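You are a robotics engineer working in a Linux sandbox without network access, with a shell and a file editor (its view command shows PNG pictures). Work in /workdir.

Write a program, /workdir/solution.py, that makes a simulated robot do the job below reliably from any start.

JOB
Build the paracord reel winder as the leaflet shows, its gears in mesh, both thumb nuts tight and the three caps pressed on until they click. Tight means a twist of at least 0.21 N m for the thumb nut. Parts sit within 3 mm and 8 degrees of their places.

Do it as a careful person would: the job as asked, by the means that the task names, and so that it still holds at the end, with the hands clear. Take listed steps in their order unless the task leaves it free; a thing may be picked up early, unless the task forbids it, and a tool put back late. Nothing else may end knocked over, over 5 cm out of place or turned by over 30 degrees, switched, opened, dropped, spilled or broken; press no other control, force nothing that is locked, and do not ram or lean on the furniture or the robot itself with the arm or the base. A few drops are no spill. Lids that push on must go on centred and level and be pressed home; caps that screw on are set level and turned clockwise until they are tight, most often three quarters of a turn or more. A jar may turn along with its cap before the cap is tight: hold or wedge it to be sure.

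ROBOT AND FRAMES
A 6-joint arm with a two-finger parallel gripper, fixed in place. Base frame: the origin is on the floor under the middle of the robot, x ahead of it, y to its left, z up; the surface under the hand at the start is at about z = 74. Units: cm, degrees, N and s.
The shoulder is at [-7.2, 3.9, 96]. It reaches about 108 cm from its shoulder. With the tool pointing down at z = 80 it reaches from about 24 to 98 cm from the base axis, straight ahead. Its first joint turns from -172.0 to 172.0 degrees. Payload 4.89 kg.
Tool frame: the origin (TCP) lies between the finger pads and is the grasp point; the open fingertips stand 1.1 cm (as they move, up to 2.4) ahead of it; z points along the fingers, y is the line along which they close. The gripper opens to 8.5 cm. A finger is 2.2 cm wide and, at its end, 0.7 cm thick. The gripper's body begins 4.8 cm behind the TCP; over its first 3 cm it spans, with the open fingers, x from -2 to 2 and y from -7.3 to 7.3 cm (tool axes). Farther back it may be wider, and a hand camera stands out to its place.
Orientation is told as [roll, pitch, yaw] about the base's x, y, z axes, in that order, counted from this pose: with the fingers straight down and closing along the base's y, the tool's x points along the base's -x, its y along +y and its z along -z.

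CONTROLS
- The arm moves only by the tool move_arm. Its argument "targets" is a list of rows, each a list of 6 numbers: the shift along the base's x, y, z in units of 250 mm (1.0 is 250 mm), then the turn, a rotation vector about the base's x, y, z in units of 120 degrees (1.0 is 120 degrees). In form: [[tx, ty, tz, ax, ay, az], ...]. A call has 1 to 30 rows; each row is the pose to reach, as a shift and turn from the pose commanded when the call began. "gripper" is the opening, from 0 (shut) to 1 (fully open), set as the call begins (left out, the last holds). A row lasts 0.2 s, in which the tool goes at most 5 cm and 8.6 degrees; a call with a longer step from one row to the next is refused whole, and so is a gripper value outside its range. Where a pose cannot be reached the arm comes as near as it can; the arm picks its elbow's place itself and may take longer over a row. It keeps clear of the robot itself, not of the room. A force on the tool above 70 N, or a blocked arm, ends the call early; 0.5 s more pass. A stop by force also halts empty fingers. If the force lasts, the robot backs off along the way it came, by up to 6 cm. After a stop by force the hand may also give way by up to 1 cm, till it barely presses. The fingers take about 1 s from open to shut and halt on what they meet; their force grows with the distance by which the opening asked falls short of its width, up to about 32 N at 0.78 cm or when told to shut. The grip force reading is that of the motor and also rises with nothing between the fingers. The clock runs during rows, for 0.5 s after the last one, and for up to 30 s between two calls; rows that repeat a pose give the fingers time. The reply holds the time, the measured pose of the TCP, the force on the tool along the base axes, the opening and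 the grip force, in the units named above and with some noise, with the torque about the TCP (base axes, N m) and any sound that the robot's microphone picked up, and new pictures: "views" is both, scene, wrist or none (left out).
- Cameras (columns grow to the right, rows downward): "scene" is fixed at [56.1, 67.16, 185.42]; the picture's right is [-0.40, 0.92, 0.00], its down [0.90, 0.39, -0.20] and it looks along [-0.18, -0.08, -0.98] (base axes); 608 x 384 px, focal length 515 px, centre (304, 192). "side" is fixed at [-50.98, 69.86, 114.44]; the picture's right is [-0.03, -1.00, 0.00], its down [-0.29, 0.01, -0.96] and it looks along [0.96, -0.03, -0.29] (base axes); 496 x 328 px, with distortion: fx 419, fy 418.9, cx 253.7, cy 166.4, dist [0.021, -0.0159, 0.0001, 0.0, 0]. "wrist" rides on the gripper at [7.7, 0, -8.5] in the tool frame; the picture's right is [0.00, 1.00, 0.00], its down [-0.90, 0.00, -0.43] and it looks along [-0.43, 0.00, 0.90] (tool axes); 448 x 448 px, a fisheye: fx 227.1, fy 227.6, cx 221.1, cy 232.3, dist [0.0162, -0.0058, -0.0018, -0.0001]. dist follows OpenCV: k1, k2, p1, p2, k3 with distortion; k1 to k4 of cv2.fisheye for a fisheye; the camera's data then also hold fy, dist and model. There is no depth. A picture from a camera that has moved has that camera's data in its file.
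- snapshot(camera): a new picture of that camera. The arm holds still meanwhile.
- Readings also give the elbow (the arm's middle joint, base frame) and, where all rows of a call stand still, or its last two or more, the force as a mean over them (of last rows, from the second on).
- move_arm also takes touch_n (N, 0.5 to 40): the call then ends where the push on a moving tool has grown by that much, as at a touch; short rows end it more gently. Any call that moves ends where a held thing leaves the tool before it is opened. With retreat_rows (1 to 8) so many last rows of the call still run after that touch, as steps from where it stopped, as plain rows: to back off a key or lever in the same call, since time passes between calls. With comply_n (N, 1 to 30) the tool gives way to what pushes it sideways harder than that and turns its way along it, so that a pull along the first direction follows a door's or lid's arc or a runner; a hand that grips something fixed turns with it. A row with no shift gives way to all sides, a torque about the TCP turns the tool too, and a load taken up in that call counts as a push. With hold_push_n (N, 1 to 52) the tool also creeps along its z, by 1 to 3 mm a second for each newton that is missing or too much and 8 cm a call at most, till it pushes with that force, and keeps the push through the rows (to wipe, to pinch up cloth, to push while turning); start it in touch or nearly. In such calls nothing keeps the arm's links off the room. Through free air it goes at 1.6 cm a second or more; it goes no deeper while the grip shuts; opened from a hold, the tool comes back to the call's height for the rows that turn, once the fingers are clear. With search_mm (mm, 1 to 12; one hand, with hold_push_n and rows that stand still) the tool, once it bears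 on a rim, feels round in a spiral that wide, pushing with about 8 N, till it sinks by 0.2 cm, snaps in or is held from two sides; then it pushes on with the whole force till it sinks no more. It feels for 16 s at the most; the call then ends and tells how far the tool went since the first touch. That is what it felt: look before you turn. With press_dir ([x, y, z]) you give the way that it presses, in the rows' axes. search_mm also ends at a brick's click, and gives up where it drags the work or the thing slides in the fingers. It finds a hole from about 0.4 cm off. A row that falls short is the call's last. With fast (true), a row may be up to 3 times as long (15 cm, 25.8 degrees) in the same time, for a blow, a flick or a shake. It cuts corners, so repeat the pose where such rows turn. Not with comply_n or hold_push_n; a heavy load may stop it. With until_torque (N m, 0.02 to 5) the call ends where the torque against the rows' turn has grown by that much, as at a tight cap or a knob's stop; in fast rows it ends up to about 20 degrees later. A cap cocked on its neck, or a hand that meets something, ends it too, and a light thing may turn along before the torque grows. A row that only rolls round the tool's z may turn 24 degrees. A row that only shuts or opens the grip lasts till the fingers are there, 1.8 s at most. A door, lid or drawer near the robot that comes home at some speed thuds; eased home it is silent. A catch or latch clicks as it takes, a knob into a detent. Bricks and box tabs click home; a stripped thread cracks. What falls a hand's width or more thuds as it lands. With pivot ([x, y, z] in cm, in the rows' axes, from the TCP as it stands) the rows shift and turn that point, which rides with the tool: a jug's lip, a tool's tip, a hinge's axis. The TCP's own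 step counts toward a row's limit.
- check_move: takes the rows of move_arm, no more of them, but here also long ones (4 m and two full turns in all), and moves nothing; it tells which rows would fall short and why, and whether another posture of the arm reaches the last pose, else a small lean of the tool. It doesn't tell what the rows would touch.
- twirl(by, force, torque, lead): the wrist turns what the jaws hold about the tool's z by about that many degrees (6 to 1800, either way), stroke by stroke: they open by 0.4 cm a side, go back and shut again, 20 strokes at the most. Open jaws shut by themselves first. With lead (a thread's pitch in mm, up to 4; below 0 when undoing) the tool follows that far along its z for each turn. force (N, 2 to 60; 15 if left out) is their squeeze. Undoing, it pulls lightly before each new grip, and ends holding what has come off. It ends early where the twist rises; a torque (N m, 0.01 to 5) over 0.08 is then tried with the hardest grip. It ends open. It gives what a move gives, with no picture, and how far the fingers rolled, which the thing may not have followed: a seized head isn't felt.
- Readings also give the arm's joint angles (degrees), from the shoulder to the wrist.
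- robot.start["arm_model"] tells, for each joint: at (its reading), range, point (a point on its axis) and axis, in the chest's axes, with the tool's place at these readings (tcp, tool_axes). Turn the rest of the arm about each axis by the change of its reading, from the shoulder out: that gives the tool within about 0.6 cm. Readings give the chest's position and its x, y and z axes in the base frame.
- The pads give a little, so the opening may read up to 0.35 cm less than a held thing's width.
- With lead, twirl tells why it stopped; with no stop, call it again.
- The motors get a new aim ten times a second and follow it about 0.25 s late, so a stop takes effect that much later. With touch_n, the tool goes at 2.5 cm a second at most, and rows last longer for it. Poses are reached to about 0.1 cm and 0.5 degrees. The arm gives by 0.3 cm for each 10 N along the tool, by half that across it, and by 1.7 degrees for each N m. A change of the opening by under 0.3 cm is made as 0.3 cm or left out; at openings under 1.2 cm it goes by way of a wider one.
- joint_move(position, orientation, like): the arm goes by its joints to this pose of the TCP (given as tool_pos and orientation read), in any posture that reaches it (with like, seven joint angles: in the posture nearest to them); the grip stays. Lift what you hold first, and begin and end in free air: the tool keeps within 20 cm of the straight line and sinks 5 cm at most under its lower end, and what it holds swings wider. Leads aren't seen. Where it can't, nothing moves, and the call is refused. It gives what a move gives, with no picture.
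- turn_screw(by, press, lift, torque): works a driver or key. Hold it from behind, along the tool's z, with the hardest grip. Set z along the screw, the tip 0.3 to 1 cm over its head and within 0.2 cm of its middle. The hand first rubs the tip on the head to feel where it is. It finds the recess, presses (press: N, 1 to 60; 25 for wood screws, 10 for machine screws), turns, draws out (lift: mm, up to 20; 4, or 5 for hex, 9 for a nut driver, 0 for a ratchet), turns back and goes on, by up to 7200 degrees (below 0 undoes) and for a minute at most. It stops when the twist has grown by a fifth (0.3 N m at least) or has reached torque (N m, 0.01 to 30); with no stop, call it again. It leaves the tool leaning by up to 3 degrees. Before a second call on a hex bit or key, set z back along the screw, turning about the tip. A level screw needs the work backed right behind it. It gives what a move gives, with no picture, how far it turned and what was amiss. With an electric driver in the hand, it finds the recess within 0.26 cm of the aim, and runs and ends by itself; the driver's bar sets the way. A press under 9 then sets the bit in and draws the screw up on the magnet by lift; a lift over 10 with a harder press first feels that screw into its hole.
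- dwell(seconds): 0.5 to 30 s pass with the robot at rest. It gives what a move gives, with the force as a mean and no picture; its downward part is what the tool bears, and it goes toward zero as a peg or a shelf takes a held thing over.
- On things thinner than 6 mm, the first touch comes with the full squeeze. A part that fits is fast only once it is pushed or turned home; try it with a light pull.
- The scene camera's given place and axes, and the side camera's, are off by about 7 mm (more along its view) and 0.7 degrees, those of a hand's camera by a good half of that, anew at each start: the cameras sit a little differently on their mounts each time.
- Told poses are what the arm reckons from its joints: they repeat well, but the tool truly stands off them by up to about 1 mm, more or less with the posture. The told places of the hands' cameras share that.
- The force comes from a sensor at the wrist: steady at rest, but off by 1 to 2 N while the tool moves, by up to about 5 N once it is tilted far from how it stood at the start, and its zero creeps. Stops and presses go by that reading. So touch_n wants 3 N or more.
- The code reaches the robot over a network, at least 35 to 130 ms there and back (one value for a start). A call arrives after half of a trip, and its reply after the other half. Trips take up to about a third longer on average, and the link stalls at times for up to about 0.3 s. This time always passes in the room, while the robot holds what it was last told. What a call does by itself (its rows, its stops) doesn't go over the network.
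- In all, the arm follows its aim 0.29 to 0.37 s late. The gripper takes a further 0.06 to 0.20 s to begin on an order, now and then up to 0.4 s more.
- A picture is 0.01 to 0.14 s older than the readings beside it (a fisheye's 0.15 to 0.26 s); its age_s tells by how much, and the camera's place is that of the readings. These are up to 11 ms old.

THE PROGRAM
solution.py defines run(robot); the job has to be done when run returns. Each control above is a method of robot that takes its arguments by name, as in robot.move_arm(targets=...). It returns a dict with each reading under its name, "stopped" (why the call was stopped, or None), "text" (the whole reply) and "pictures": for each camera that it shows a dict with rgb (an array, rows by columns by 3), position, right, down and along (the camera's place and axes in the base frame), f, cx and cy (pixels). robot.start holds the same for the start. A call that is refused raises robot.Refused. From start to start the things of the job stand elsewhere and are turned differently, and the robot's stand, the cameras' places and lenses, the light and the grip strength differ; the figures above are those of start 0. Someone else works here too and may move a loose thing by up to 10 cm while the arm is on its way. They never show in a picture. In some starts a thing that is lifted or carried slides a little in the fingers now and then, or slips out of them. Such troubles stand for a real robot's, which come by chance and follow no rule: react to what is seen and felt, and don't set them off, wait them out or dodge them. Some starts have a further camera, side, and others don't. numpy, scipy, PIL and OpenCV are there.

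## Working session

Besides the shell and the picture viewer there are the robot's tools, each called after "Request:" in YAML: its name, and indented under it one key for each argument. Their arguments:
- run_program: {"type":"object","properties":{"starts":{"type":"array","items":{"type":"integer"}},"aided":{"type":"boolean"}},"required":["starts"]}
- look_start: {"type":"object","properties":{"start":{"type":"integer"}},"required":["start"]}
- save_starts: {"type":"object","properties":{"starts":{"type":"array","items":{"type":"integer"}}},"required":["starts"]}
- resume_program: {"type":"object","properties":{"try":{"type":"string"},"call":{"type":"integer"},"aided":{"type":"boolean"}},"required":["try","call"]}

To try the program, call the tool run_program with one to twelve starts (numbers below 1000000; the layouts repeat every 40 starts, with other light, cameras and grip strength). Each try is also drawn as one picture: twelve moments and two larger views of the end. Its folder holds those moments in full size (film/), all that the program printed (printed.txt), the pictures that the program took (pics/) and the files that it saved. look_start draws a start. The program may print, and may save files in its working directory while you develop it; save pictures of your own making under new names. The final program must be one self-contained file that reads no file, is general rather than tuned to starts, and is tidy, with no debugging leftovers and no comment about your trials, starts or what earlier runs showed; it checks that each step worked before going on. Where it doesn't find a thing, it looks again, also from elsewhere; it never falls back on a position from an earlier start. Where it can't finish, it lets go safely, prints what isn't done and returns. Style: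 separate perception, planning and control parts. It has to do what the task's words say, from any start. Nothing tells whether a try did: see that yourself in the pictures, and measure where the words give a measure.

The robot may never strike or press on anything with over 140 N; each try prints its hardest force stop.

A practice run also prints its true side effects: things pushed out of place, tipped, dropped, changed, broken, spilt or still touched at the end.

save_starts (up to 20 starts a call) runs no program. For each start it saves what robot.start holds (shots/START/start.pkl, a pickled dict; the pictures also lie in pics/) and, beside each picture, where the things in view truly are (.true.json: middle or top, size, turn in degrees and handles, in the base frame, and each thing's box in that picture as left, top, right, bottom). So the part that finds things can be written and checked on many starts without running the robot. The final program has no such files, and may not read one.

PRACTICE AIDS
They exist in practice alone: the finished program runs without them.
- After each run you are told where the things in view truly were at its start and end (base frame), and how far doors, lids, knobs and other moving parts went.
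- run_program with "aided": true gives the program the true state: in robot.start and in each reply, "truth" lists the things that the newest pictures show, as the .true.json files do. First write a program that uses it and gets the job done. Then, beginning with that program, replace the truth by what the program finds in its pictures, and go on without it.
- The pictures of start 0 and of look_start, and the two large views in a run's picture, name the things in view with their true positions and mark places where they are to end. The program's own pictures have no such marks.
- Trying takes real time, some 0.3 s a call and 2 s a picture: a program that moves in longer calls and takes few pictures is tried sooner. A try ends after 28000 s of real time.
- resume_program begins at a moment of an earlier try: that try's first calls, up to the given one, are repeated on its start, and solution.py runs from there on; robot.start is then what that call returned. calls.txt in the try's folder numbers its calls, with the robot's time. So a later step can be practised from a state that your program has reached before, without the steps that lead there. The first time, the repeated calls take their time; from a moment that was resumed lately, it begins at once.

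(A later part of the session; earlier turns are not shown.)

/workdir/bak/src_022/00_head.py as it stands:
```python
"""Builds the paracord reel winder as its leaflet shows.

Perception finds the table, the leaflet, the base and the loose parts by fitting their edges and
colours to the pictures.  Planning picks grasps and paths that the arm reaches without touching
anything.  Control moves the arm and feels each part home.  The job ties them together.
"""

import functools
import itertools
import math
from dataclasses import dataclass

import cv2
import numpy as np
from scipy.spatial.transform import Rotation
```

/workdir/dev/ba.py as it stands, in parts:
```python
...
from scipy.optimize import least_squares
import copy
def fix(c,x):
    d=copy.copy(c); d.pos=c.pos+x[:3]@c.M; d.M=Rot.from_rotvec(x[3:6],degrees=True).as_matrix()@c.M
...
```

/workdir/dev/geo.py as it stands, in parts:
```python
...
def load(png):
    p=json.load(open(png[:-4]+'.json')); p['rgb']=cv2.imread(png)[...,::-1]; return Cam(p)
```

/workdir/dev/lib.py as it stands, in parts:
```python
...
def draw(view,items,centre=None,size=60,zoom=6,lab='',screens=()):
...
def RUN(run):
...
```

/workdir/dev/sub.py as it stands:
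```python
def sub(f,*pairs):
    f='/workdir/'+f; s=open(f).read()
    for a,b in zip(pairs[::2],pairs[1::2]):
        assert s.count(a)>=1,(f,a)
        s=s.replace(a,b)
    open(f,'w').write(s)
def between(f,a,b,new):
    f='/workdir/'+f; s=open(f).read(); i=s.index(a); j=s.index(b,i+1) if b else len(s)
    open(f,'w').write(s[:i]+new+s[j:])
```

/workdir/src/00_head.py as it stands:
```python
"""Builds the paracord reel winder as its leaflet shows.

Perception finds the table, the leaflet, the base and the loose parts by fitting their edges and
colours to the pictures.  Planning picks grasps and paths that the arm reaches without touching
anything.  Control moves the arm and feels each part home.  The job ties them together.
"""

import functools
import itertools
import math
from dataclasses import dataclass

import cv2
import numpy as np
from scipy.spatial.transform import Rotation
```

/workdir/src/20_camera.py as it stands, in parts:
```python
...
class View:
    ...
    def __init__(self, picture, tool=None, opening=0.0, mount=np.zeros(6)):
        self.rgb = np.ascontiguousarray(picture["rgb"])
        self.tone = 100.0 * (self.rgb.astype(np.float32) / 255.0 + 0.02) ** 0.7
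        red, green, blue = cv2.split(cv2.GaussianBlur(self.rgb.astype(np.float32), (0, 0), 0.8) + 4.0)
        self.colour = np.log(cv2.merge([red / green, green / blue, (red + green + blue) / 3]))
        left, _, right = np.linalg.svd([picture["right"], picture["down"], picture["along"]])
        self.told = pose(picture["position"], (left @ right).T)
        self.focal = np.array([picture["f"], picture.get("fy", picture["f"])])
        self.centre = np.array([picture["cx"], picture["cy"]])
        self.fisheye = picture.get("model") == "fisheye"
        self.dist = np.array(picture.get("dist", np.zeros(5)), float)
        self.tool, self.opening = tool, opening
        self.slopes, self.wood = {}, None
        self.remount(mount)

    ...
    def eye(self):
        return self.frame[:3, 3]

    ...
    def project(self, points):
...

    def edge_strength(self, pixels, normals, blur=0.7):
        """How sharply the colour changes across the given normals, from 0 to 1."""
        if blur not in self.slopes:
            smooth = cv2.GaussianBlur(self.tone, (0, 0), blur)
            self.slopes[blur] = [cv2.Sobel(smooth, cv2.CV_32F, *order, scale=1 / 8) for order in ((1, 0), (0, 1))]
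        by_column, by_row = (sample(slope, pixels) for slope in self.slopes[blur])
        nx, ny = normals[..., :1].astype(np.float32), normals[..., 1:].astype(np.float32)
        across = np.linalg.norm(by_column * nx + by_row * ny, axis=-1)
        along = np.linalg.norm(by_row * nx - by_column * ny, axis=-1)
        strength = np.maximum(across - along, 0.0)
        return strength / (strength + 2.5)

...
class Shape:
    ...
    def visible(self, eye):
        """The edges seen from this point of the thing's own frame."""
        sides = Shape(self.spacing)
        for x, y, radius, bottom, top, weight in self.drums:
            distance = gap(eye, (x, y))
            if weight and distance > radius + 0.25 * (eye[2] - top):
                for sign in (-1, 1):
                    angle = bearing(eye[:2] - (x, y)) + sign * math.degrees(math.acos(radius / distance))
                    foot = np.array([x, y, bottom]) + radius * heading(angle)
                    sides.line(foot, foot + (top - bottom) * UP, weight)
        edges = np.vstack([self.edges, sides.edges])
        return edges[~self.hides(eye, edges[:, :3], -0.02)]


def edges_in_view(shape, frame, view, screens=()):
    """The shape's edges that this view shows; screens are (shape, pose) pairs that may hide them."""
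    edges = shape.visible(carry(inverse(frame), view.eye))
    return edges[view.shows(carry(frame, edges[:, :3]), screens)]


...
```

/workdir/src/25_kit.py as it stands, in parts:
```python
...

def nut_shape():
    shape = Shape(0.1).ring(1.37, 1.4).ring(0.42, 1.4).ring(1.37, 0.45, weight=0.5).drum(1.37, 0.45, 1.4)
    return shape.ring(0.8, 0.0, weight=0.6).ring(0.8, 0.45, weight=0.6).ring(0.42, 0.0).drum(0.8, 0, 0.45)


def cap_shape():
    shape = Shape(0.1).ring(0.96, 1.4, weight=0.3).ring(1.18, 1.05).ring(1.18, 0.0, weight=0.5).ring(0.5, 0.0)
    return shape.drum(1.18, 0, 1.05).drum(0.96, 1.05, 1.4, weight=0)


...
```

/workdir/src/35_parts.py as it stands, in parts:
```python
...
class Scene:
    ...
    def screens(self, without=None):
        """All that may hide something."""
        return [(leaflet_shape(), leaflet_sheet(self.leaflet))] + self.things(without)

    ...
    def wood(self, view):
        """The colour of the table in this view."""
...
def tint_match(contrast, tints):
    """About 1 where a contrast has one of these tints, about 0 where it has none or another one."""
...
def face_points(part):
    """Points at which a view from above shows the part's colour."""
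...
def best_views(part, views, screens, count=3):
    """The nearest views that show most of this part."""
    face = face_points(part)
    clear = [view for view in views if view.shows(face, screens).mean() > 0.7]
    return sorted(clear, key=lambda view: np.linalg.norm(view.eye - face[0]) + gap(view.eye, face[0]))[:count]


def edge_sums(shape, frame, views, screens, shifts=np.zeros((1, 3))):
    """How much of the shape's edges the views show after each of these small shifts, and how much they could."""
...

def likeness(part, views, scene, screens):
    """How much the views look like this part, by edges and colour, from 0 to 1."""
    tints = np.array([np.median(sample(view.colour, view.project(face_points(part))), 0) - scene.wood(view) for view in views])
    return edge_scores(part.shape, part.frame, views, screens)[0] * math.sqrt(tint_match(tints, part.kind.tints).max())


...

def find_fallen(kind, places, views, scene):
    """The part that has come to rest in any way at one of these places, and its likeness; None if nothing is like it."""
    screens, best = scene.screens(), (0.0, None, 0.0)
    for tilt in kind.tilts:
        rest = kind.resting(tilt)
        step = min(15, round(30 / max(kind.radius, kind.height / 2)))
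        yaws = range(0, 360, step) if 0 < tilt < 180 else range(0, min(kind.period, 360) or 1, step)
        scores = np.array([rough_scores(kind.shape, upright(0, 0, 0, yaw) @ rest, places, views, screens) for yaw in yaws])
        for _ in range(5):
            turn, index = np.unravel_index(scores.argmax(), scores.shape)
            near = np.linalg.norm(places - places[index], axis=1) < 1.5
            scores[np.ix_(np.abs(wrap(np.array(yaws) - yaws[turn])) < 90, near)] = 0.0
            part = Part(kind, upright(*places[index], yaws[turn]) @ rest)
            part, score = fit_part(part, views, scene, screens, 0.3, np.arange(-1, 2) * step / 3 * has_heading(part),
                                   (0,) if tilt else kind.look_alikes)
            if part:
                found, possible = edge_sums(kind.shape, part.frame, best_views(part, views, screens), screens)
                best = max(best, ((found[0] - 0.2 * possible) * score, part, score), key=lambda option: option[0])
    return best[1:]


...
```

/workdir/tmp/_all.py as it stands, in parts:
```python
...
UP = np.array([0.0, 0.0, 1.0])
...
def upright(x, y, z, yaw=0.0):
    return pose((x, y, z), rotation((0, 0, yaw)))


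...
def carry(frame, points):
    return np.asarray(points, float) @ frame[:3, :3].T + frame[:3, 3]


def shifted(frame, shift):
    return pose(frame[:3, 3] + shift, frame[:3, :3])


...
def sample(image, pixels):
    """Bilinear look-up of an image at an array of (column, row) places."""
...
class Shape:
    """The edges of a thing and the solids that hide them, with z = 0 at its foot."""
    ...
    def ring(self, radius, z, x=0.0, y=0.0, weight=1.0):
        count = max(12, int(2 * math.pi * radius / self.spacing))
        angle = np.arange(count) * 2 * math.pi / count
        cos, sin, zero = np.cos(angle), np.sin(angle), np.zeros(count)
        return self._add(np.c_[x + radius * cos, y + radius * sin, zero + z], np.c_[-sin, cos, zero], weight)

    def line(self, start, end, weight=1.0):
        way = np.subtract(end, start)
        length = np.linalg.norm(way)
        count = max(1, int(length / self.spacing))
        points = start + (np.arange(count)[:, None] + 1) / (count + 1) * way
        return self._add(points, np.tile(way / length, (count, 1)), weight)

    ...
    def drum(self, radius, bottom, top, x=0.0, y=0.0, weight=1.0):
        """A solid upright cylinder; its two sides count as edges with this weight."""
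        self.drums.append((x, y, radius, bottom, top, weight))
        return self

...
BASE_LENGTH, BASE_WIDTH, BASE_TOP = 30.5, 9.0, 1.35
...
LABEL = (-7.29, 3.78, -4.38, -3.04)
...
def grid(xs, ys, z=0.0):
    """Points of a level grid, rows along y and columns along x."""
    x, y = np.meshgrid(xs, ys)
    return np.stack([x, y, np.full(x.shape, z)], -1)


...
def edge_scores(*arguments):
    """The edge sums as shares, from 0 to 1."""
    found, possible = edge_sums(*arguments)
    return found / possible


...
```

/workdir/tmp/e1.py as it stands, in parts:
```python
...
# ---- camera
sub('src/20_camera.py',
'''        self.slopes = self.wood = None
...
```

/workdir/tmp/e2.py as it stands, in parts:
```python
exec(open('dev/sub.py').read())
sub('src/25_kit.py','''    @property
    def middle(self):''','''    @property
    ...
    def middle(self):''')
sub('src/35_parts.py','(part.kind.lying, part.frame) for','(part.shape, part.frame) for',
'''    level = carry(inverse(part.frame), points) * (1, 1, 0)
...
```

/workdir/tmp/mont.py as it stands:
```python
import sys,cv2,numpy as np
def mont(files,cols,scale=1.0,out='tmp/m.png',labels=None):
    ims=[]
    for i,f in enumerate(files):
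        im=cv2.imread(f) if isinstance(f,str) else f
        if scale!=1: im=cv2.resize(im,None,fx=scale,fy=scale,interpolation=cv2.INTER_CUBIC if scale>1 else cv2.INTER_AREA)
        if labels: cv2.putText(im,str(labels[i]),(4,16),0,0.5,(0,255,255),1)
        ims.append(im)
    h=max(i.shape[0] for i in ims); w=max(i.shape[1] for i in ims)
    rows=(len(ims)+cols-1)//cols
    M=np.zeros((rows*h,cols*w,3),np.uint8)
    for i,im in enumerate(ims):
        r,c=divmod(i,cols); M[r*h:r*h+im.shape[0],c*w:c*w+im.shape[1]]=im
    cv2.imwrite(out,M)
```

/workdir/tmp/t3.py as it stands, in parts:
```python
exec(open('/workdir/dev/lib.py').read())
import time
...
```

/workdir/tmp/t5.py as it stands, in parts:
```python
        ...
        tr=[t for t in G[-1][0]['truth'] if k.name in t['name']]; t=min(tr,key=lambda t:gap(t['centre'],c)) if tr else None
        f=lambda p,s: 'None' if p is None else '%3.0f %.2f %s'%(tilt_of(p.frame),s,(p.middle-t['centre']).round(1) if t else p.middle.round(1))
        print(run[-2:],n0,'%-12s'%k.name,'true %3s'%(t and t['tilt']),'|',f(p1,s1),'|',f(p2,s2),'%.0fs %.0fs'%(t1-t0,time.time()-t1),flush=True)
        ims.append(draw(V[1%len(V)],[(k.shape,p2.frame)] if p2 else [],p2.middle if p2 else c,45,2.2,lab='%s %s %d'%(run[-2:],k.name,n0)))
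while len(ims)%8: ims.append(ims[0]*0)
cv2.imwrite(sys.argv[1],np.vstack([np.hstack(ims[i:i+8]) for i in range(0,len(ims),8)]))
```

```bash
cd /workdir && python3 - <<'E'
exec(open('dev/sub.py').read())
sub('src/20_camera.py','distance > radius + 0.25 * (eye[2] - top):','distance > radius + 0.25 * max(eye[2] - top, bottom - eye[2], 0.0):')
E
export OMP_NUM_THREADS=1; python3 tmp/t5.py tmp/o1.png 023_start41 023_start43 > tmp/a.txt 2>&1 & sleep 2; python3 tmp/t5.py tmp/o2.png 023_start48 023_start50 > tmp/b.txt 2>&1; wait; cat tmp/a.txt tmp/b.txt
```

```text
41 18 cap          true   0 |   0 0.79 [-0.  0.  0.] |   0 0.71 [-0.  0.  0.] 2s 2s
41 25 bush         true 180 |   0 0.65 [-0.  0.  0.] |   0 0.69 [-0.  0.  0.] 2s 1s
41 31 pillar       true  90 |  90 0.60 [0.  0.1 0. ] |  90 0.53 [-0.  0.  0.] 2s 2s
41 37 small gear   true 106 | 109 0.14 [ 9.  -2.7 -0.1] | 109 0.18 [ 8.9 -2.6 -0.1] 3s 2s
41 44 cap          true 180 |  90 0.48 [ 0.8 -5.8  0.4] |  90 0.35 [ 0.9 -5.8  0.4] 2s 1s
41 50 middle gear  true   0 |   0 0.81 [-0.  0.  0.] |   0 0.77 [0. 0. 0.] 3s 2s
41 56 thumb nut    true None |   0 0.74 [39.3 52.8 74.7] |   0 0.78 [39.3 52.8 74.7] 3s 2s
41 62 large gear   true   0 |   0 0.53 [-0.  0.  0.] |   0 0.57 [-0.   0.1  0. ] 4s 2s
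41 68 reel         true   0 |   0 0.73 [ 0. -0.  0.] |   0 0.77 [ 0. -0.  0.] 4s 2s
41 74 bush         true  90 |  90 0.45 [ 0.6 -0.1 -0. ] |  90 0.56 [ 0.   0.1 -0. ] 2s 1s
41 80 cap          true  90 |  90 0.44 [3.9 5.2 1.3] |  90 0.41 [4.7 4.9 1.3] 2s 1s
41 86 cord guide   true  93 |  93 0.47 [-11.1 -10.6   2. ] |  93 0.35 [-10.5 -11.3   2. ] 4s 1s
43 18 cap          true  90 |  90 0.47 [-2.8 -5.5 -0.1] |  90 0.37 [-2.9 -5.5 -0.1] 2s 2s
48 18 cap          true   0 |   0 0.69 [-0. -0.  0.] |   0 0.71 [ 0. -0.  0.] 2s 1s
48 24 thumb nut    true None |   0 0.61 [86.3 18.1 74.7] |   0 0.57 [86.3 18.1 74.7] 2s 1s
48 30 bush         true  90 |   0 0.62 [ 5.   8.7 -1.9] |   0 0.57 [ 4.9  8.8 -1.9] 2s 1s
48 36 pillar       true  90 |  90 0.45 [ 0.7 -1.5  0. ] |  90 0.50 [ 0. -0.  0.] 2s 1s
48 42 small gear   true   0 |   0 0.52 [ 0.1 -0.   0. ] |   0 0.61 [ 0.1 -0.   0. ] 2s 1s
48 50 cap          true   0 |  90 0.49 [ -1.2 -11.4   0.4] |  90 0.36 [ -1.2 -11.6   0.4] 2s 1s
48 58 thumb nut    true None |   0 0.73 [85.9  4.8 74.7] |   0 0.66 [86.   4.8 74.7] 2s 1s
48 64 large gear   true   0 |   0 0.51 [0.1 0.  0. ] |   0 0.54 [0. 0. 0.] 3s 2s
48 72 bush         true   0 |   0 0.75 [ 0. -0.  0.] |   0 0.84 [ 0.1 -0.   0. ] 2s 1s
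48 78 cap          true   0 |   0 0.54 [ 0.1  0.  -0.1] |   0 0.58 [ 0.1  0.  -0.1] 2s 2s
48 84 cord guide   true  93 |  93 0.54 [ 0.  0. -0.] |  93 0.57 [-0.   0.1 -0. ] 3s 1s
50 18 cap          true 180 |  90 0.43 [-7.   7.   0.4] |  90 0.39 [-8.8  9.   0.4] 3s 2s
50 24 thumb nut    true None |   0 0.78 [69.3 38.7 74.7] |   0 0.81 [69.3 38.7 74.7] 3s 2s
50 32 pillar       true  90 |  90 0.47 [ 1.4 -0.7  0. ] |  90 0.46 [-0.1  0.   0. ] 2s 2s
50 38 small gear   true 111 | 109 0.33 [-1.  -0.8  0.1] | 109 0.50 [-0.   0.   0.1] 2s 1s
50 44 crank        true   0 |   0 0.55 [0.4 1.6 0. ] |   0 0.58 [0.4 1.6 0. ] 3s 1s
50 52 middle gear  true   0 |   0 0.78 [-0.1 -0.   0. ] |   0 0.75 [-0.1 -0.   0. ] 2s 1s
50 58 thumb nut    true None |   0 0.86 [66.5 40.8 74.7] |   0 0.77 [66.5 40.8 74.7] 2s 1s
50 64 large gear   true   0 |   0 0.54 [-0. -0.  0.] |   0 0.54 [-0. -0.  0.] 2s 1s
50 70 reel         true  10 |   0 0.76 [ 0.2  0.3 -0.5] |   0 0.59 [ 0.2  0.2 -0.5] 3s 1s
50 76 bush         true   0 |   0 0.76 [-0.1  0.   0. ] |   0 0.78 [-0.1  0.1  0. ] 1s 1s
50 82 cap          true 180 | 180 0.53 [-0.  -0.  -0.1] | 180 0.58 [-0.  -0.  -0.1] 1s 1s
50 88 cord guide   true  93 |  93 0.63 [-0.1 -0.  -0. ] |  93 0.58 [-0.1 -0.1 -0. ] 2s 1s
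```

```bash
cd /workdir && python3 -c "
import cv2,numpy as np
cv2.imwrite('tmp/o.png',np.vstack([cv2.imread('tmp/o1.png'),cv2.imread('tmp/o2.png')]))"
```

```text
(no output)
```

View /workdir/tmp/o.png

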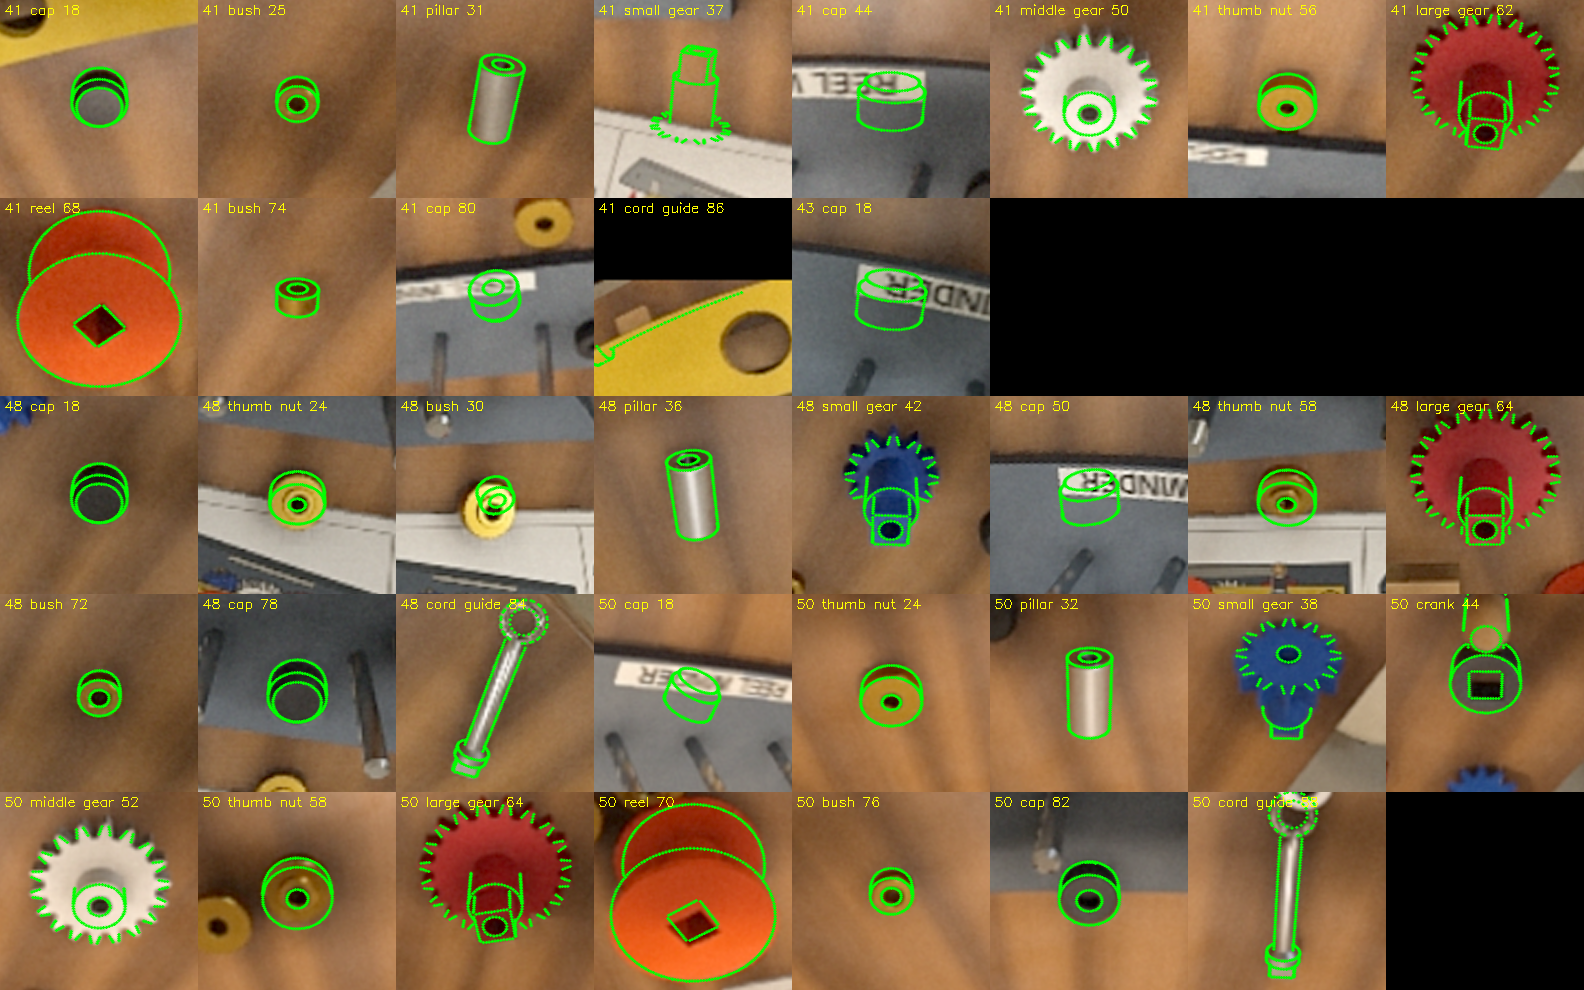

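```bash
cd /workdir && python3 - <<'E'
exec(open('dev/sub.py').read())
sub('src/00_head.py','import functools','import copy\nimport functools')
sub('src/20_camera.py','''        self.slopes, self.wood = {}, None
''','''        self.slopes, self.heed, self.wood = {}, 1.0, None
''',
'''            self.slopes[blur] = [cv2.Sobel(smooth, cv2.CV_32F, *order, scale=1 / 8) for order in ((1, 0), (0, 1))]''',
'''            self.slopes[blur] = [self.heed * cv2.Sobel(smooth, cv2.CV_32F, *order, scale=1 / 8) for order in ((1, 0), (0, 1))]''',
'''    def edge_strength(self''','''    def ignoring(self, points):
        """A copy of this view in which the edges at these points count for nothing."""
        heed = np.ones(self.rgb.shape, np.float32)
        for column, row in np.round(self.project(points)).astype(int).tolist():
            cv2.circle(heed, (column, row), 3, (0, 0, 0), -1)
        view = copy.copy(self)
        view.slopes, view.heed = {}, heed
        return view

    def edge_strength(self''')
sub('src/35_parts.py','''def find_fallen(kind, places, views, scene):''','''def known_edges(view, scene):
    """The points at which this view shows edges of what is known, the base's label among them."""
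    label = grid(np.arange(LABEL[0], LABEL[1], 0.3), np.arange(LABEL[2], LABEL[3], 0.3), BASE_TOP).reshape(-1, 3)
    seen = [carry(frame, edges_in_view(shape, frame, view)[:, :3]) for shape, frame in scene.screens()]
    return np.vstack([carry(scene.base, label), *seen])


def find_fallen(kind, places, views, scene):''',
'''    screens, best = scene.screens(), (0.0, None, 0.0)
''','''    screens, best = scene.screens(), (0.0, None, 0.0)
    views = [view.ignoring(known_edges(view, scene)) for view in views]
''','''                best = max(best, ((found[0] - 0.2 * possible) * score,''','''                DBG.append((tilt, found[0], possible, score, part))
                best = max(best, ((found[0] - 0.2 * possible) * score,''')
sub('tmp/t5.py',"ims=[]\n","ims=[]; DBG=[]; ALL=[]\n","        p2,s2=","        D1=list(DBG); DBG.clear()\n        p2,s2=","        f=lambda","        ALL.append((run,n0,k.name,t,[[(*d[:4],d[4].middle,d[4].frame) for d in D] for D in (D1,DBG)])); DBG.clear()\n        f=lambda","while len(ims)","pickle.dump(ALL,open(sys.argv[1]+'.pkl','wb'))\nwhile len(ims)")
E
export OMP_NUM_THREADS=1; python3 tmp/t5.py tmp/o1.png 023_start41 023_start43 > tmp/a.txt 2>&1 & sleep 2; python3 tmp/t5.py tmp/o2.png 023_start48 023_start50 > tmp/b.txt 2>&1; wait; cat tmp/a.txt tmp/b.txt | grep "cap\|guide\|small\|bush\|rror"
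cat > tmp/t6.py <<'E'
import pickle,numpy as np
for f in ('tmp/o1.png.pkl','tmp/o2.png.pkl'):
    for run,n0,k,t,(D1,D2) in pickle.load(open(f,'rb')):
        if k not in ('cap','thumb nut'): continue
        print(run[-2:],n0,k,t and t['tilt'],' | '.join('%d: %.0f/%.0f %.2f'%max((d[:4] for d in D2 if d[0]==tl),key=lambda d:d[1]-.15*d[2]) for tl in sorted({d[0] for d in D2})))
E
python3 tmp/t6.py
```

```text
41 18 cap          true   0 |   0 0.79 [-0.  0.  0.] |   0 0.71 [-0.  0.  0.] 3s 2s
41 25 bush         true 180 |   0 0.65 [-0.  0.  0.] |   0 0.69 [-0.  0.  0.] 2s 1s
41 37 small gear   true 106 | 109 0.28 [-0.   0.  -0.1] | 109 0.31 [-0.  -0.  -0.1] 2s 2s
41 44 cap          true 180 | 180 0.32 [-0.  -0.  -0.1] | 180 0.58 [ 0.  -0.1 -0.1] 2s 2s
41 74 bush         true  90 |  90 0.45 [ 0.6 -0.1 -0. ] |  90 0.56 [ 0.   0.1 -0. ] 2s 1s
41 80 cap          true  90 | 180 0.25 [ 0.5  3.8 -0.5] | 180 0.25 [ 0.4  3.9 -0.5] 2s 1s
41 86 cord guide   true  93 |  93 0.39 [-0.1  0.  -0. ] |  93 0.44 [-0.1  0.  -0. ] 3s 1s
43 18 cap          true  90 |  90 0.18 [-12.   11.4  -1.4] |  90 0.16 [-12.3  13.3  -1.4] 2s 1s
48 18 cap          true   0 |   0 0.69 [-0. -0.  0.] |   0 0.71 [ 0. -0.  0.] 2s 1s
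48 30 bush         true  90 |   0 0.62 [ 5.   8.7 -1.9] |   0 0.57 [ 4.9  8.8 -1.9] 2s 1s
48 42 small gear   true   0 |   0 0.52 [ 0.1 -0.   0. ] |   0 0.61 [ 0.1 -0.   0. ] 3s 2s
48 50 cap          true   0 |   0 0.45 [ 0.1  0.1 -0.1] |   0 0.56 [ 0.   0.  -0.1] 2s 2s
48 72 bush         true   0 |   0 0.75 [ 0. -0.  0.] |   0 0.84 [ 0.1 -0.   0. ] 1s 1s
48 78 cap          true   0 |   0 0.54 [ 0.1  0.  -0.1] |   0 0.58 [ 0.1  0.  -0.1] 2s 2s
48 84 cord guide   true  93 |  93 0.54 [ 0.  0. -0.] |  93 0.57 [-0.   0.1 -0. ] 3s 1s
50 18 cap          true 180 | 180 0.47 [ 0.   0.1 -0.1] | 180 0.45 [-0.   0.  -0.1] 3s 2s
50 38 small gear   true 111 | 109 0.33 [-1.  -0.8  0.1] | 109 0.50 [-0.   0.   0.1] 2s 2s
50 76 bush         true   0 |   0 0.76 [-0.1  0.   0. ] |   0 0.78 [-0.1  0.1  0. ] 1s 1s
50 82 cap          true 180 |   0 0.37 [-0.1 -0.  -0.1] | 180 0.46 [-0.  -0.  -0.1] 2s 1s
50 88 cord guide   true  93 |  93 0.63 [-0.1 -0.  -0. ] |  93 0.57 [-0.1 -0.1 -0. ] 2s 1s
41 18 cap 0 0: 257/354 0.71 | 90: 113/350 0.32 | 180: 175/320 0.53
41 44 cap 180 0: 132/312 0.40 | 90: 93/341 0.27 | 180: 191/320 0.58
41 56 thumb nut None 0: 328/416 0.78 | 90: 204/532 0.38 | 180: 281/501 0.56
41 80 cap 90 0: 197/350 0.20 | 90: 180/386 0.22 | 180: 234/331 0.25
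43 18 cap 90 0: 0/0 0.00 | 90: 93/337 0.16 | 180: 0/0 0.04
48 18 cap 0 0: 258/354 0.71 | 90: 122/363 0.33 | 180: 180/320 0.55
48 24 thumb nut None 0: 213/431 0.49 | 90: 168/537 0.31 | 180: 210/507 0.41
48 50 cap 0 0: 162/283 0.56 | 90: 103/357 0.29 | 180: 147/321 0.45
48 58 thumb nut None 0: 260/417 0.62 | 90: 152/537 0.26 | 180: 298/496 0.60
48 78 cap 0 0: 188/312 0.58 | 90: 97/360 0.26 | 180: 150/320 0.45
50 18 cap 180 0: 127/318 0.39 | 90: 95/352 0.26 | 180: 149/320 0.45
50 24 thumb nut None 0: 350/432 0.81 | 90: 209/531 0.39 | 180: 294/515 0.57
50 58 thumb nut None 0: 334/431 0.77 | 90: 193/533 0.35 | 180: 315/518 0.61
50 82 cap 180 0: 114/333 0.33 | 90: 72/346 0.21 | 180: 149/320 0.46
```

```bash
cd /workdir && cat > tmp/d4.py <<'E'
exec(open('dev/lib.py').read())
from scipy.optimize import minimize
def group(run,n0): 
    G=[(r,v,sc) for r,v,sc in RUN(run) if r.get('tag',(0,0,0))[2]==n0]; return G,[v for _,v,_ in G]
A={(a[0],a[1]):a for f in ('tmp/o1.png.pkl','tmp/o2.png.pkl') for a in pickle.load(open(f,'rb'))}
ims=[]
for key in (('023_start50',58),('023_start48',58),('023_start50',24)):
    G,V=group(*key); c=max(A[key][4][1],key=lambda d:d[3])[4]; fr=upright(c[0],c[1],74)
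    # ring responses over (r,z) after centring
    def S(p): return Shape(0.08).ring(p[0],p[1]).ring(p[2],p[3])
    r=minimize(lambda x:-edge_scores(S(x[2:]),shifted(fr,(x[0],x[1],0)),V,[])[0],[0,0,1.37,1.2,.42,1.3],method='Nelder-Mead',options=dict(initial_simplex=np.array([0,0,1.37,1.2,.42,1.3])+np.vstack([np.zeros(6),np.eye(6)*.1]))); print(key,r.x,r.fun)
    fr=shifted(fr,(*r.x[:2],0))
    M=np.array([[edge_scores(Shape(0.08).ring(rr,z),fr,V,[])[0] for rr in np.arange(.3,1.6,.025)] for z in np.arange(1.8,-.2,-.05)])
    im=cv2.applyColorMap(np.clip(M*300,0,255).astype(np.uint8),cv2.COLORMAP_JET); im=cv2.resize(im,(384,384),interpolation=0)
    for z in (0,.5,1,1.4): y=int((1.8-z+.025)/2*384); cv2.line(im,(0,y),(384,y),(255,255,255))
    for rr in (.5,.8,1,1.37): x=int((rr-.3+.0125)/1.3*384); cv2.line(im,(x,0),(x,384),(255,255,255))
    ims+=[im]+[draw(v,[],fr[:3,3]+UP,24,8) for v in V[1:]]
G,V=group('023_start43',18); ims+=[draw(v,[],G[0][0]['tag'][1]+2*UP,48,4) for v in V]
while len(ims)%4: ims.append(ims[0]*0)
cv2.imwrite('tmp/o.png',np.vstack([np.hstack(ims[i:i+4]) for i in range(0,len(ims),4)]))
E
OMP_NUM_THREADS=1 python3 tmp/d4.py
```

```text
('023_start50', 58) [-0.066 -0.041  1.36   0.835  0.446  1.354] -0.7909350033491988
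('023_start48', 58) [ 0.002 -0.023  1.36   0.835  0.45   1.276] -0.7626908203335628
('023_start50', 24) [-0.029 -0.005  1.33   1.335  0.459  1.338] -0.8115811966877308
```

View /workdir/tmp/o.png

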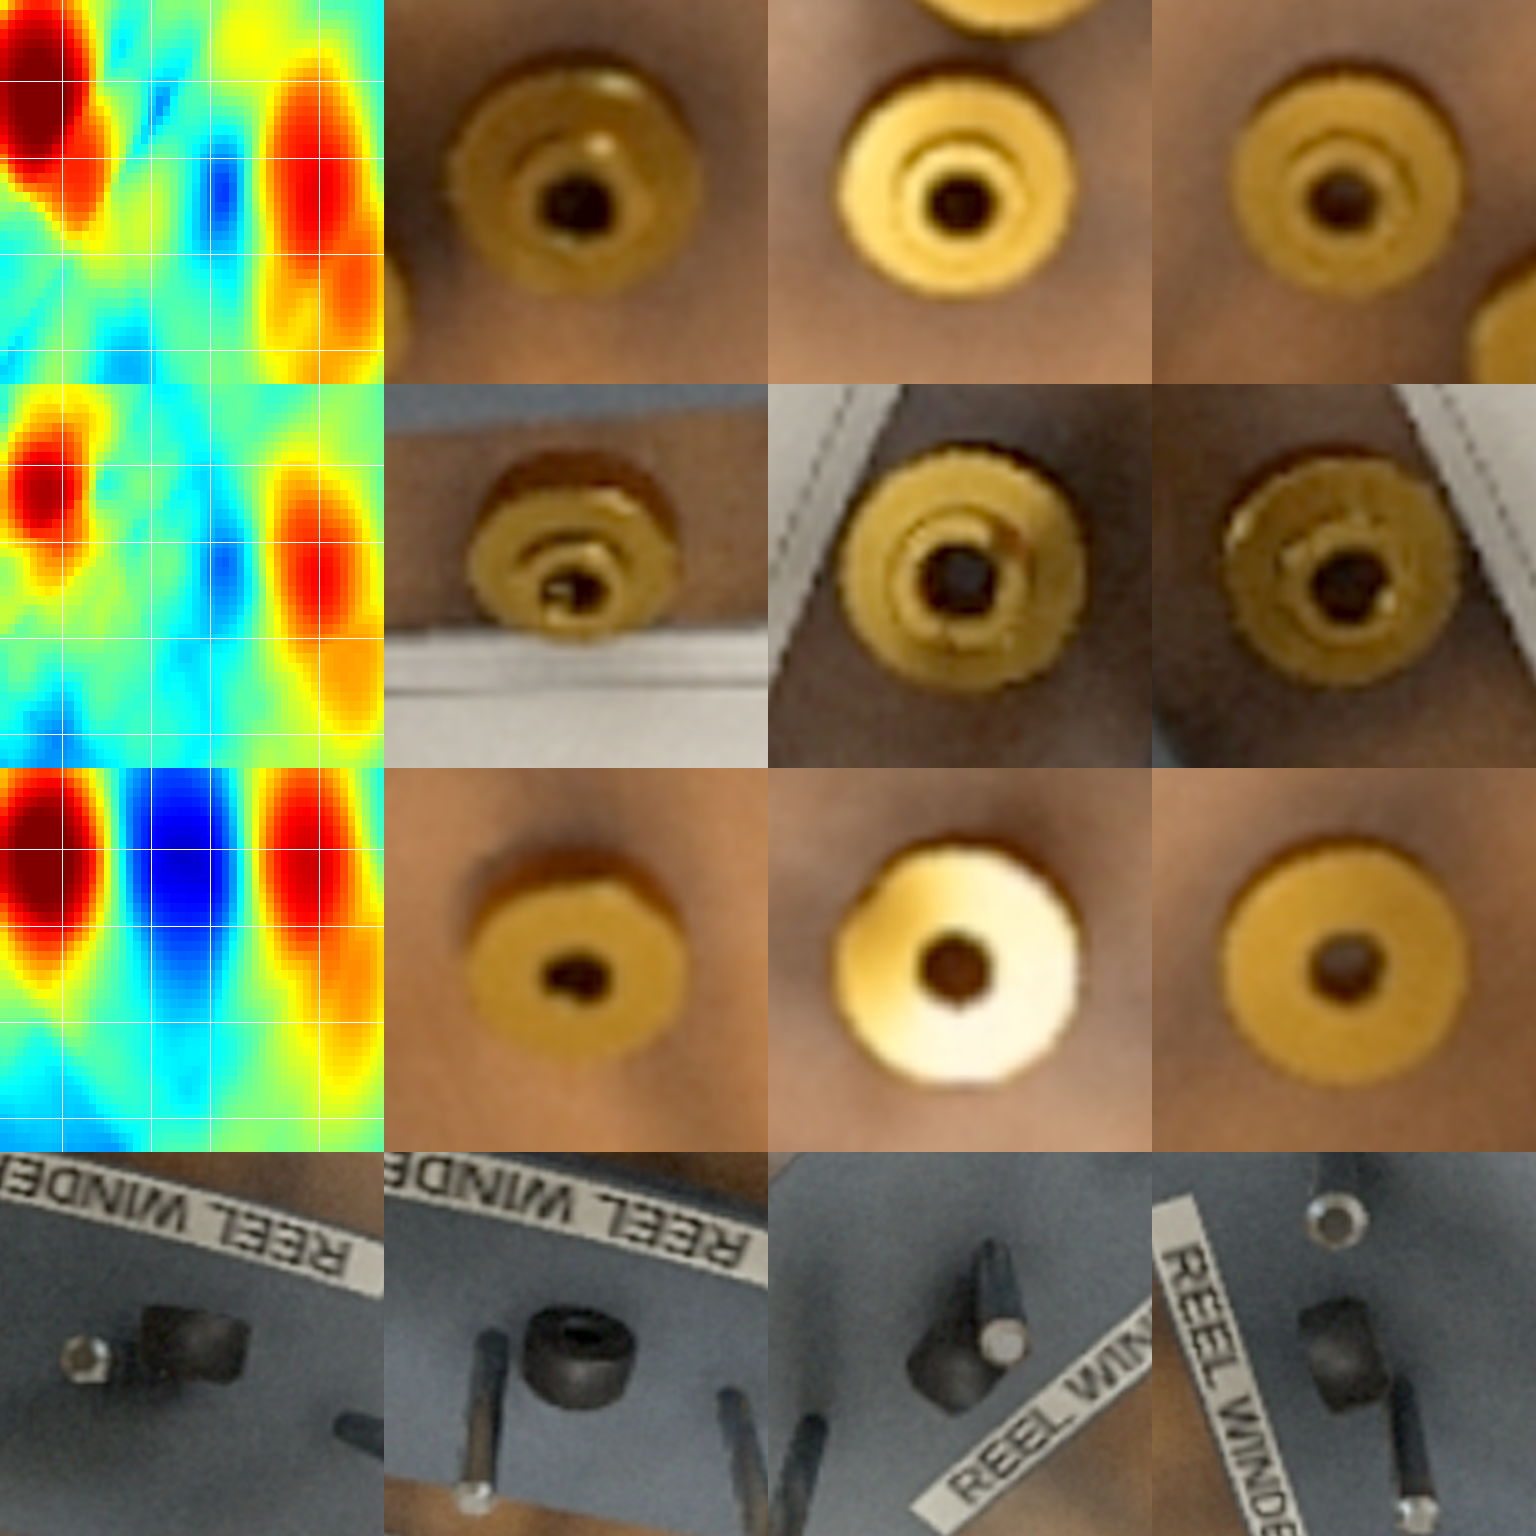

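```bash
cd /workdir && python3 - <<'E'
exec(open('dev/sub.py').read())
between('src/25_kit.py','def nut_shape','def cap_shape','''def nut_shape():
    shape = Shape(0.1).ring(1.36, 1.38).ring(0.44, 1.38).ring(1.36, 0.55, weight=0.5).drum(1.36, 0.55, 1.38)
    return shape.ring(0.8, 0.05).ring(0.8, 0.55).ring(0.44, 0.05).drum(0.8, 0.05, 0.55, weight=0)


''')
sub('src/35_parts.py','''def likeness(part, views, scene, screens):
    """How much the views look like this part, by edges and colour, from 0 to 1."""
    tints = np.array([np.median(sample(view.colour, view.project(face_points(part))), 0) - scene.wood(view) for view in views])
    return edge_scores(part.shape, part.frame, views, screens)[0] * math.sqrt(tint_match(tints, part.kind.tints).max())
''','''def colour_match(part, views, scene):
    tints = np.array([np.median(sample(view.colour, view.project(face_points(part))), 0) - scene.wood(view) for view in views])
    return tint_match(tints, part.kind.tints).max()


def likeness(part, views, scene, screens):
    """How much the views look like this part, by edges and colour, from 0 to 1."""
    return edge_scores(part.shape, part.frame, views, screens)[0] * math.sqrt(colour_match(part, views, scene))


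def evidence(part, views, scene, screens):
    """How many more of the part's edges the views show than chance would; this can be compared between poses."""
    views = best_views(part, views, screens)
    found, possible = edge_sums(part.shape, part.frame, views, screens)
    return (found[0] - 0.17 * possible) * colour_match(part, views, scene) / len(views)
''')
between('src/35_parts.py','                found, possible = edge_sums(kind.shape','    return best[1:]','''                DBG.append((tilt, evidence(part, views, scene, screens), 0, score, part))
                best = max(best, (evidence(part, views, scene, screens), part, score), key=lambda option: option[0])
''')
sub('tmp/t6.py',"key=lambda d:d[1]-.15*d[2]","key=lambda d:d[1]")
E
export OMP_NUM_THREADS=1; python3 tmp/t5.py tmp/o1.png 023_start41 023_start43 > tmp/a.txt 2>&1 & sleep 2; python3 tmp/t5.py tmp/o2.png 023_start48 023_start50 > tmp/b.txt 2>&1; wait; cat tmp/a.txt tmp/b.txt | grep "cap\|guide\|small\|rror"
python3 tmp/t6.py; python3 - <<'E'
import pickle,numpy as np
np.set_printoptions(precision=1,suppress=True)
for run,n0,k,t,(D1,D2) in pickle.load(open('tmp/o1.png.pkl','rb')):
    if (run[-2:],n0) in (('43',18),('41',80)):
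        for d in D1: print(d[0],round(d[1],1),round(d[3],2),d[4]-t['centre'])
E
```

```text
41 18 cap          true   0 |   0 0.79 [-0.  0.  0.] |   0 0.71 [-0.  0.  0.] 3s 3s
41 37 small gear   true 106 | 109 0.28 [-0.   0.  -0.1] | 109 0.31 [-0.  -0.  -0.1] 3s 2s
41 44 cap          true 180 |   0 0.28 [-0.  -0.  -0.1] | 180 0.58 [ 0.  -0.1 -0.1] 2s 3s
ValueError: matmul: Input operand 1 has a mismatch in its core dimension 0, with gufunc signature (n?,k),(k,m?)->(n?,m?) (size 3 is different from 0)
48 18 cap          true   0 |   0 0.69 [-0. -0.  0.] |   0 0.71 [ 0. -0.  0.] 3s 3s
ValueError: matmul: Input operand 1 has a mismatch in its core dimension 0, with gufunc signature (n?,k),(k,m?)->(n?,m?) (size 3 is different from 0)
41 18 cap 0 0: 257/354 0.71 | 90: 113/350 0.32 | 180: 175/320 0.53
41 44 cap 180 0: 132/312 0.40 | 90: 93/341 0.27 | 180: 191/320 0.58
41 56 thumb nut None 0: 328/416 0.78 | 90: 204/532 0.38 | 180: 281/501 0.56
41 80 cap 90 0: 197/350 0.20 | 90: 180/386 0.22 | 180: 234/331 0.25
43 18 cap 90 0: 53/366 0.06 | 90: 93/337 0.16 | 180: 56/394 0.08
48 18 cap 0 0: 258/354 0.71 | 90: 122/363 0.33 | 180: 180/320 0.55
48 24 thumb nut None 0: 213/431 0.49 | 90: 168/537 0.31 | 180: 210/507 0.41
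48 50 cap 0 0: 162/283 0.56 | 90: 103/357 0.29 | 180: 147/321 0.45
48 58 thumb nut None 0: 260/417 0.62 | 90: 152/537 0.26 | 180: 298/496 0.60
48 78 cap 0 0: 188/312 0.58 | 90: 97/360 0.26 | 180: 150/320 0.45
50 18 cap 180 0: 127/318 0.39 | 90: 95/352 0.26 | 180: 149/320 0.45
50 24 thumb nut None 0: 350/432 0.81 | 90: 209/531 0.39 | 180: 294/515 0.57
50 58 thumb nut None 0: 334/431 0.77 | 90: 193/533 0.35 | 180: 315/518 0.61
50 82 cap 180 0: 114/333 0.33 | 90: 72/401 0.18 | 180: 149/320 0.46
0 61.2 0.2 [ 0.5  3.7 -0.5]
0 47.9 0.51 [ 0.1 -0.2 -0.5]
0 35.7 0.18 [ 3.5  0.6 -0.5]
0 29.1 0.17 [-0.5  1.9 -0.5]
0 29.1 0.17 [ 3.   3.2 -0.5]
90 42.9 0.37 [ 0.1 -0.2 -0. ]
90 50.9 0.42 [-0.   0.3 -0. ]
90 49.2 0.29 [ 2.9  3.  -0. ]
90 39.1 0.24 [ 2.9  3.  -0. ]
90 36.5 0.05 [ 1.   4.1 -0. ]
180 82.4 0.25 [ 0.5  3.8 -0.5]
180 32.3 0.44 [ 0.1 -0.2 -0.5]
180 32.5 0.18 [ 3.5  0.6 -0.5]
180 24.7 0.19 [ 2.8  2.8 -0.5]
180 23.2 0.16 [ 0.   2.  -0.5]
0 27.3 0.29 [-0.1  0.  -0.6]
0 34.2 0.07 [-11.    8.2  -1.9]
0 24.6 0.12 [-11.   10.5  -1.9]
0 16.9 0.06 [-12.2  11.7  -1.9]
0 22.6 0.01 [-11.7  -1.1  -1.9]
90 34.0 0.09 [-12.1  11.7  -1.4]
90 42.5 0.18 [-12.   11.4  -1.4]
90 28.6 0.08 [-12.3   7.7  -1.4]
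90 24.5 0.15 [-11.8  10.4  -1.4]
90 25.1 0.04 [-12.    4.7  -1.4]
180 18.5 0.26 [-0.   0.  -0.6]
180 24.6 0.06 [-11.4   8.4  -1.9]
180 24.7 0.11 [-11.2  11.1  -1.9]
180 16.0 0.23 [ 0.8 -1.1 -0.6]
180 21.0 0.0 [-11.7  -1.2  -1.9]
```

```bash
cd /workdir && python3 - <<'E'
exec(open('dev/sub.py').read())
sub('src/35_parts.py','''    views = best_views(part, views, screens)
    found, possible = edge_sums(part.shape, part.frame, views, screens)
    return (found[0] - 0.17 * possible) * colour_match(part, views, scene) / len(views)
''','''    views = best_views(part, views, screens)
    found, possible = edge_sums(part.shape, part.frame, views, screens)
    return (found[0] - 0.17 * possible) * colour_match(part, views, scene) if views else 0.0
''')
E
cat > tmp/r5.sh <<'E'
export OMP_NUM_THREADS=1; python3 tmp/t5.py tmp/o1.png 023_start41 023_start43 > tmp/a.txt 2>&1 & sleep 2; python3 tmp/t5.py tmp/o2.png 023_start48 023_start50 > tmp/b.txt 2>&1; wait
E
bash tmp/r5.sh; cat tmp/a.txt tmp/b.txt | grep "cap\|guide\|small\|rror"
python3 tmp/t6.py; python3 - <<'E'
import pickle,numpy as np
np.set_printoptions(precision=1,suppress=True)
for run,n0,k,t,(D1,D2) in pickle.load(open('tmp/o1.png.pkl','rb')):
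    if (run[-2:],n0) in (('43',18),('41',80)):
        for d in sorted(D1,key=lambda d:-d[1])[:5]: print(d[0],round(d[1],1),round(d[3],2),d[4]-t['centre'])
E
```

```text
41 18 cap          true   0 |   0 0.79 [-0.  0.  0.] |   0 0.71 [-0.  0.  0.] 3s 2s
41 37 small gear   true 106 | 109 0.28 [-0.   0.  -0.1] | 109 0.31 [-0.  -0.  -0.1] 2s 1s
41 44 cap          true 180 |   0 0.28 [-0.  -0.  -0.1] | 180 0.58 [ 0.  -0.1 -0.1] 2s 2s
41 80 cap          true  90 |   0 0.51 [ 0.1 -0.2 -0.5] |   0 0.55 [ 0.1 -0.1 -0.5] 3s 3s
41 86 cord guide   true  93 |  93 0.39 [-0.1  0.  -0. ] |  93 0.45 [ 0.3 -0.1 -0. ] 4s 1s
43 18 cap          true  90 |   0 0.29 [-0.1  0.  -0.6] |  90 0.32 [-0.3 -0.  -0.1] 2s 2s
48 18 cap          true   0 |   0 0.69 [-0. -0.  0.] |   0 0.71 [ 0. -0.  0.] 3s 2s
48 42 small gear   true   0 |   0 0.52 [ 0.1 -0.   0. ] |   0 0.61 [ 0.1 -0.   0. ] 3s 2s
48 50 cap          true   0 |   0 0.45 [ 0.1  0.1 -0.1] |   0 0.56 [ 0.   0.  -0.1] 3s 3s
48 78 cap          true   0 |   0 0.54 [ 0.1  0.  -0.1] |   0 0.58 [ 0.1  0.  -0.1] 2s 2s
48 84 cord guide   true  93 |  93 0.54 [ 0.  0. -0.] |  93 0.57 [-0.   0.1 -0. ] 3s 1s
50 18 cap          true 180 |   0 0.42 [ 0.   0.1 -0.1] | 180 0.45 [-0.   0.  -0.1] 2s 2s
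50 38 small gear   true 111 | 109 0.33 [-1.  -0.8  0.1] | 109 0.50 [-0.   0.   0.1] 2s 1s
50 82 cap          true 180 |   0 0.37 [-0.1 -0.  -0.1] | 180 0.46 [-0.  -0.  -0.1] 2s 2s
50 88 cord guide   true  93 |  93 0.63 [-0.1 -0.  -0. ] |  93 0.57 [-0.1 -0.1 -0. ] 3s 2s
41 18 cap 0 0: 188/0 0.71 | 90: 51/0 0.32 | 180: 115/0 0.53
41 44 cap 180 0: 70/0 0.40 | 90: 38/0 0.28 | 180: 130/0 0.58
41 56 thumb nut None 0: 253/0 0.79 | 90: 132/0 0.40 | 180: 184/0 0.49
41 80 cap 90 0: 132/0 0.55 | 90: 102/0 0.47 | 180: 89/0 0.46
43 18 cap 90 0: 35/0 0.30 | 90: 80/0 0.32 | 180: 46/0 0.28
48 18 cap 0 0: 186/0 0.71 | 90: 57/0 0.33 | 180: 122/0 0.55
48 24 thumb nut None 0: 134/0 0.49 | 90: 95/0 0.33 | 180: 127/0 0.39
48 50 cap 0 0: 110/0 0.56 | 90: 42/0 0.29 | 180: 91/0 0.45
48 58 thumb nut None 0: 202/0 0.66 | 90: 72/0 0.29 | 180: 237/0 0.58
48 78 cap 0 0: 123/0 0.58 | 90: 33/0 0.26 | 180: 89/0 0.45
50 18 cap 180 0: 67/0 0.38 | 90: 31/0 0.26 | 180: 89/0 0.45
50 24 thumb nut None 0: 275/0 0.82 | 90: 139/0 0.41 | 180: 187/0 0.50
50 58 thumb nut None 0: 262/0 0.79 | 90: 123/0 0.39 | 180: 244/0 0.58
50 82 cap 180 0: 55/0 0.33 | 90: 13/0 0.21 | 180: 93/0 0.46
0 31.1 0.51 [ 0.1 -0.2 -0.5]
90 27.9 0.42 [-0.   0.3 -0. ]
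90 21.9 0.37 [ 0.1 -0.2 -0. ]
90 17.4 0.29 [ 2.9  3.  -0. ]
180 17.4 0.44 [ 0.1 -0.2 -0.5]
0 11.4 0.29 [-0.1  0.  -0.6]
90 6.1 0.18 [-12.   11.4  -1.4]
180 6.1 0.26 [-0.   0.  -0.6]
180 4.1 0.23 [ 0.8 -1.1 -0.6]
90 2.5 0.15 [-11.8  10.4  -1.4]
```

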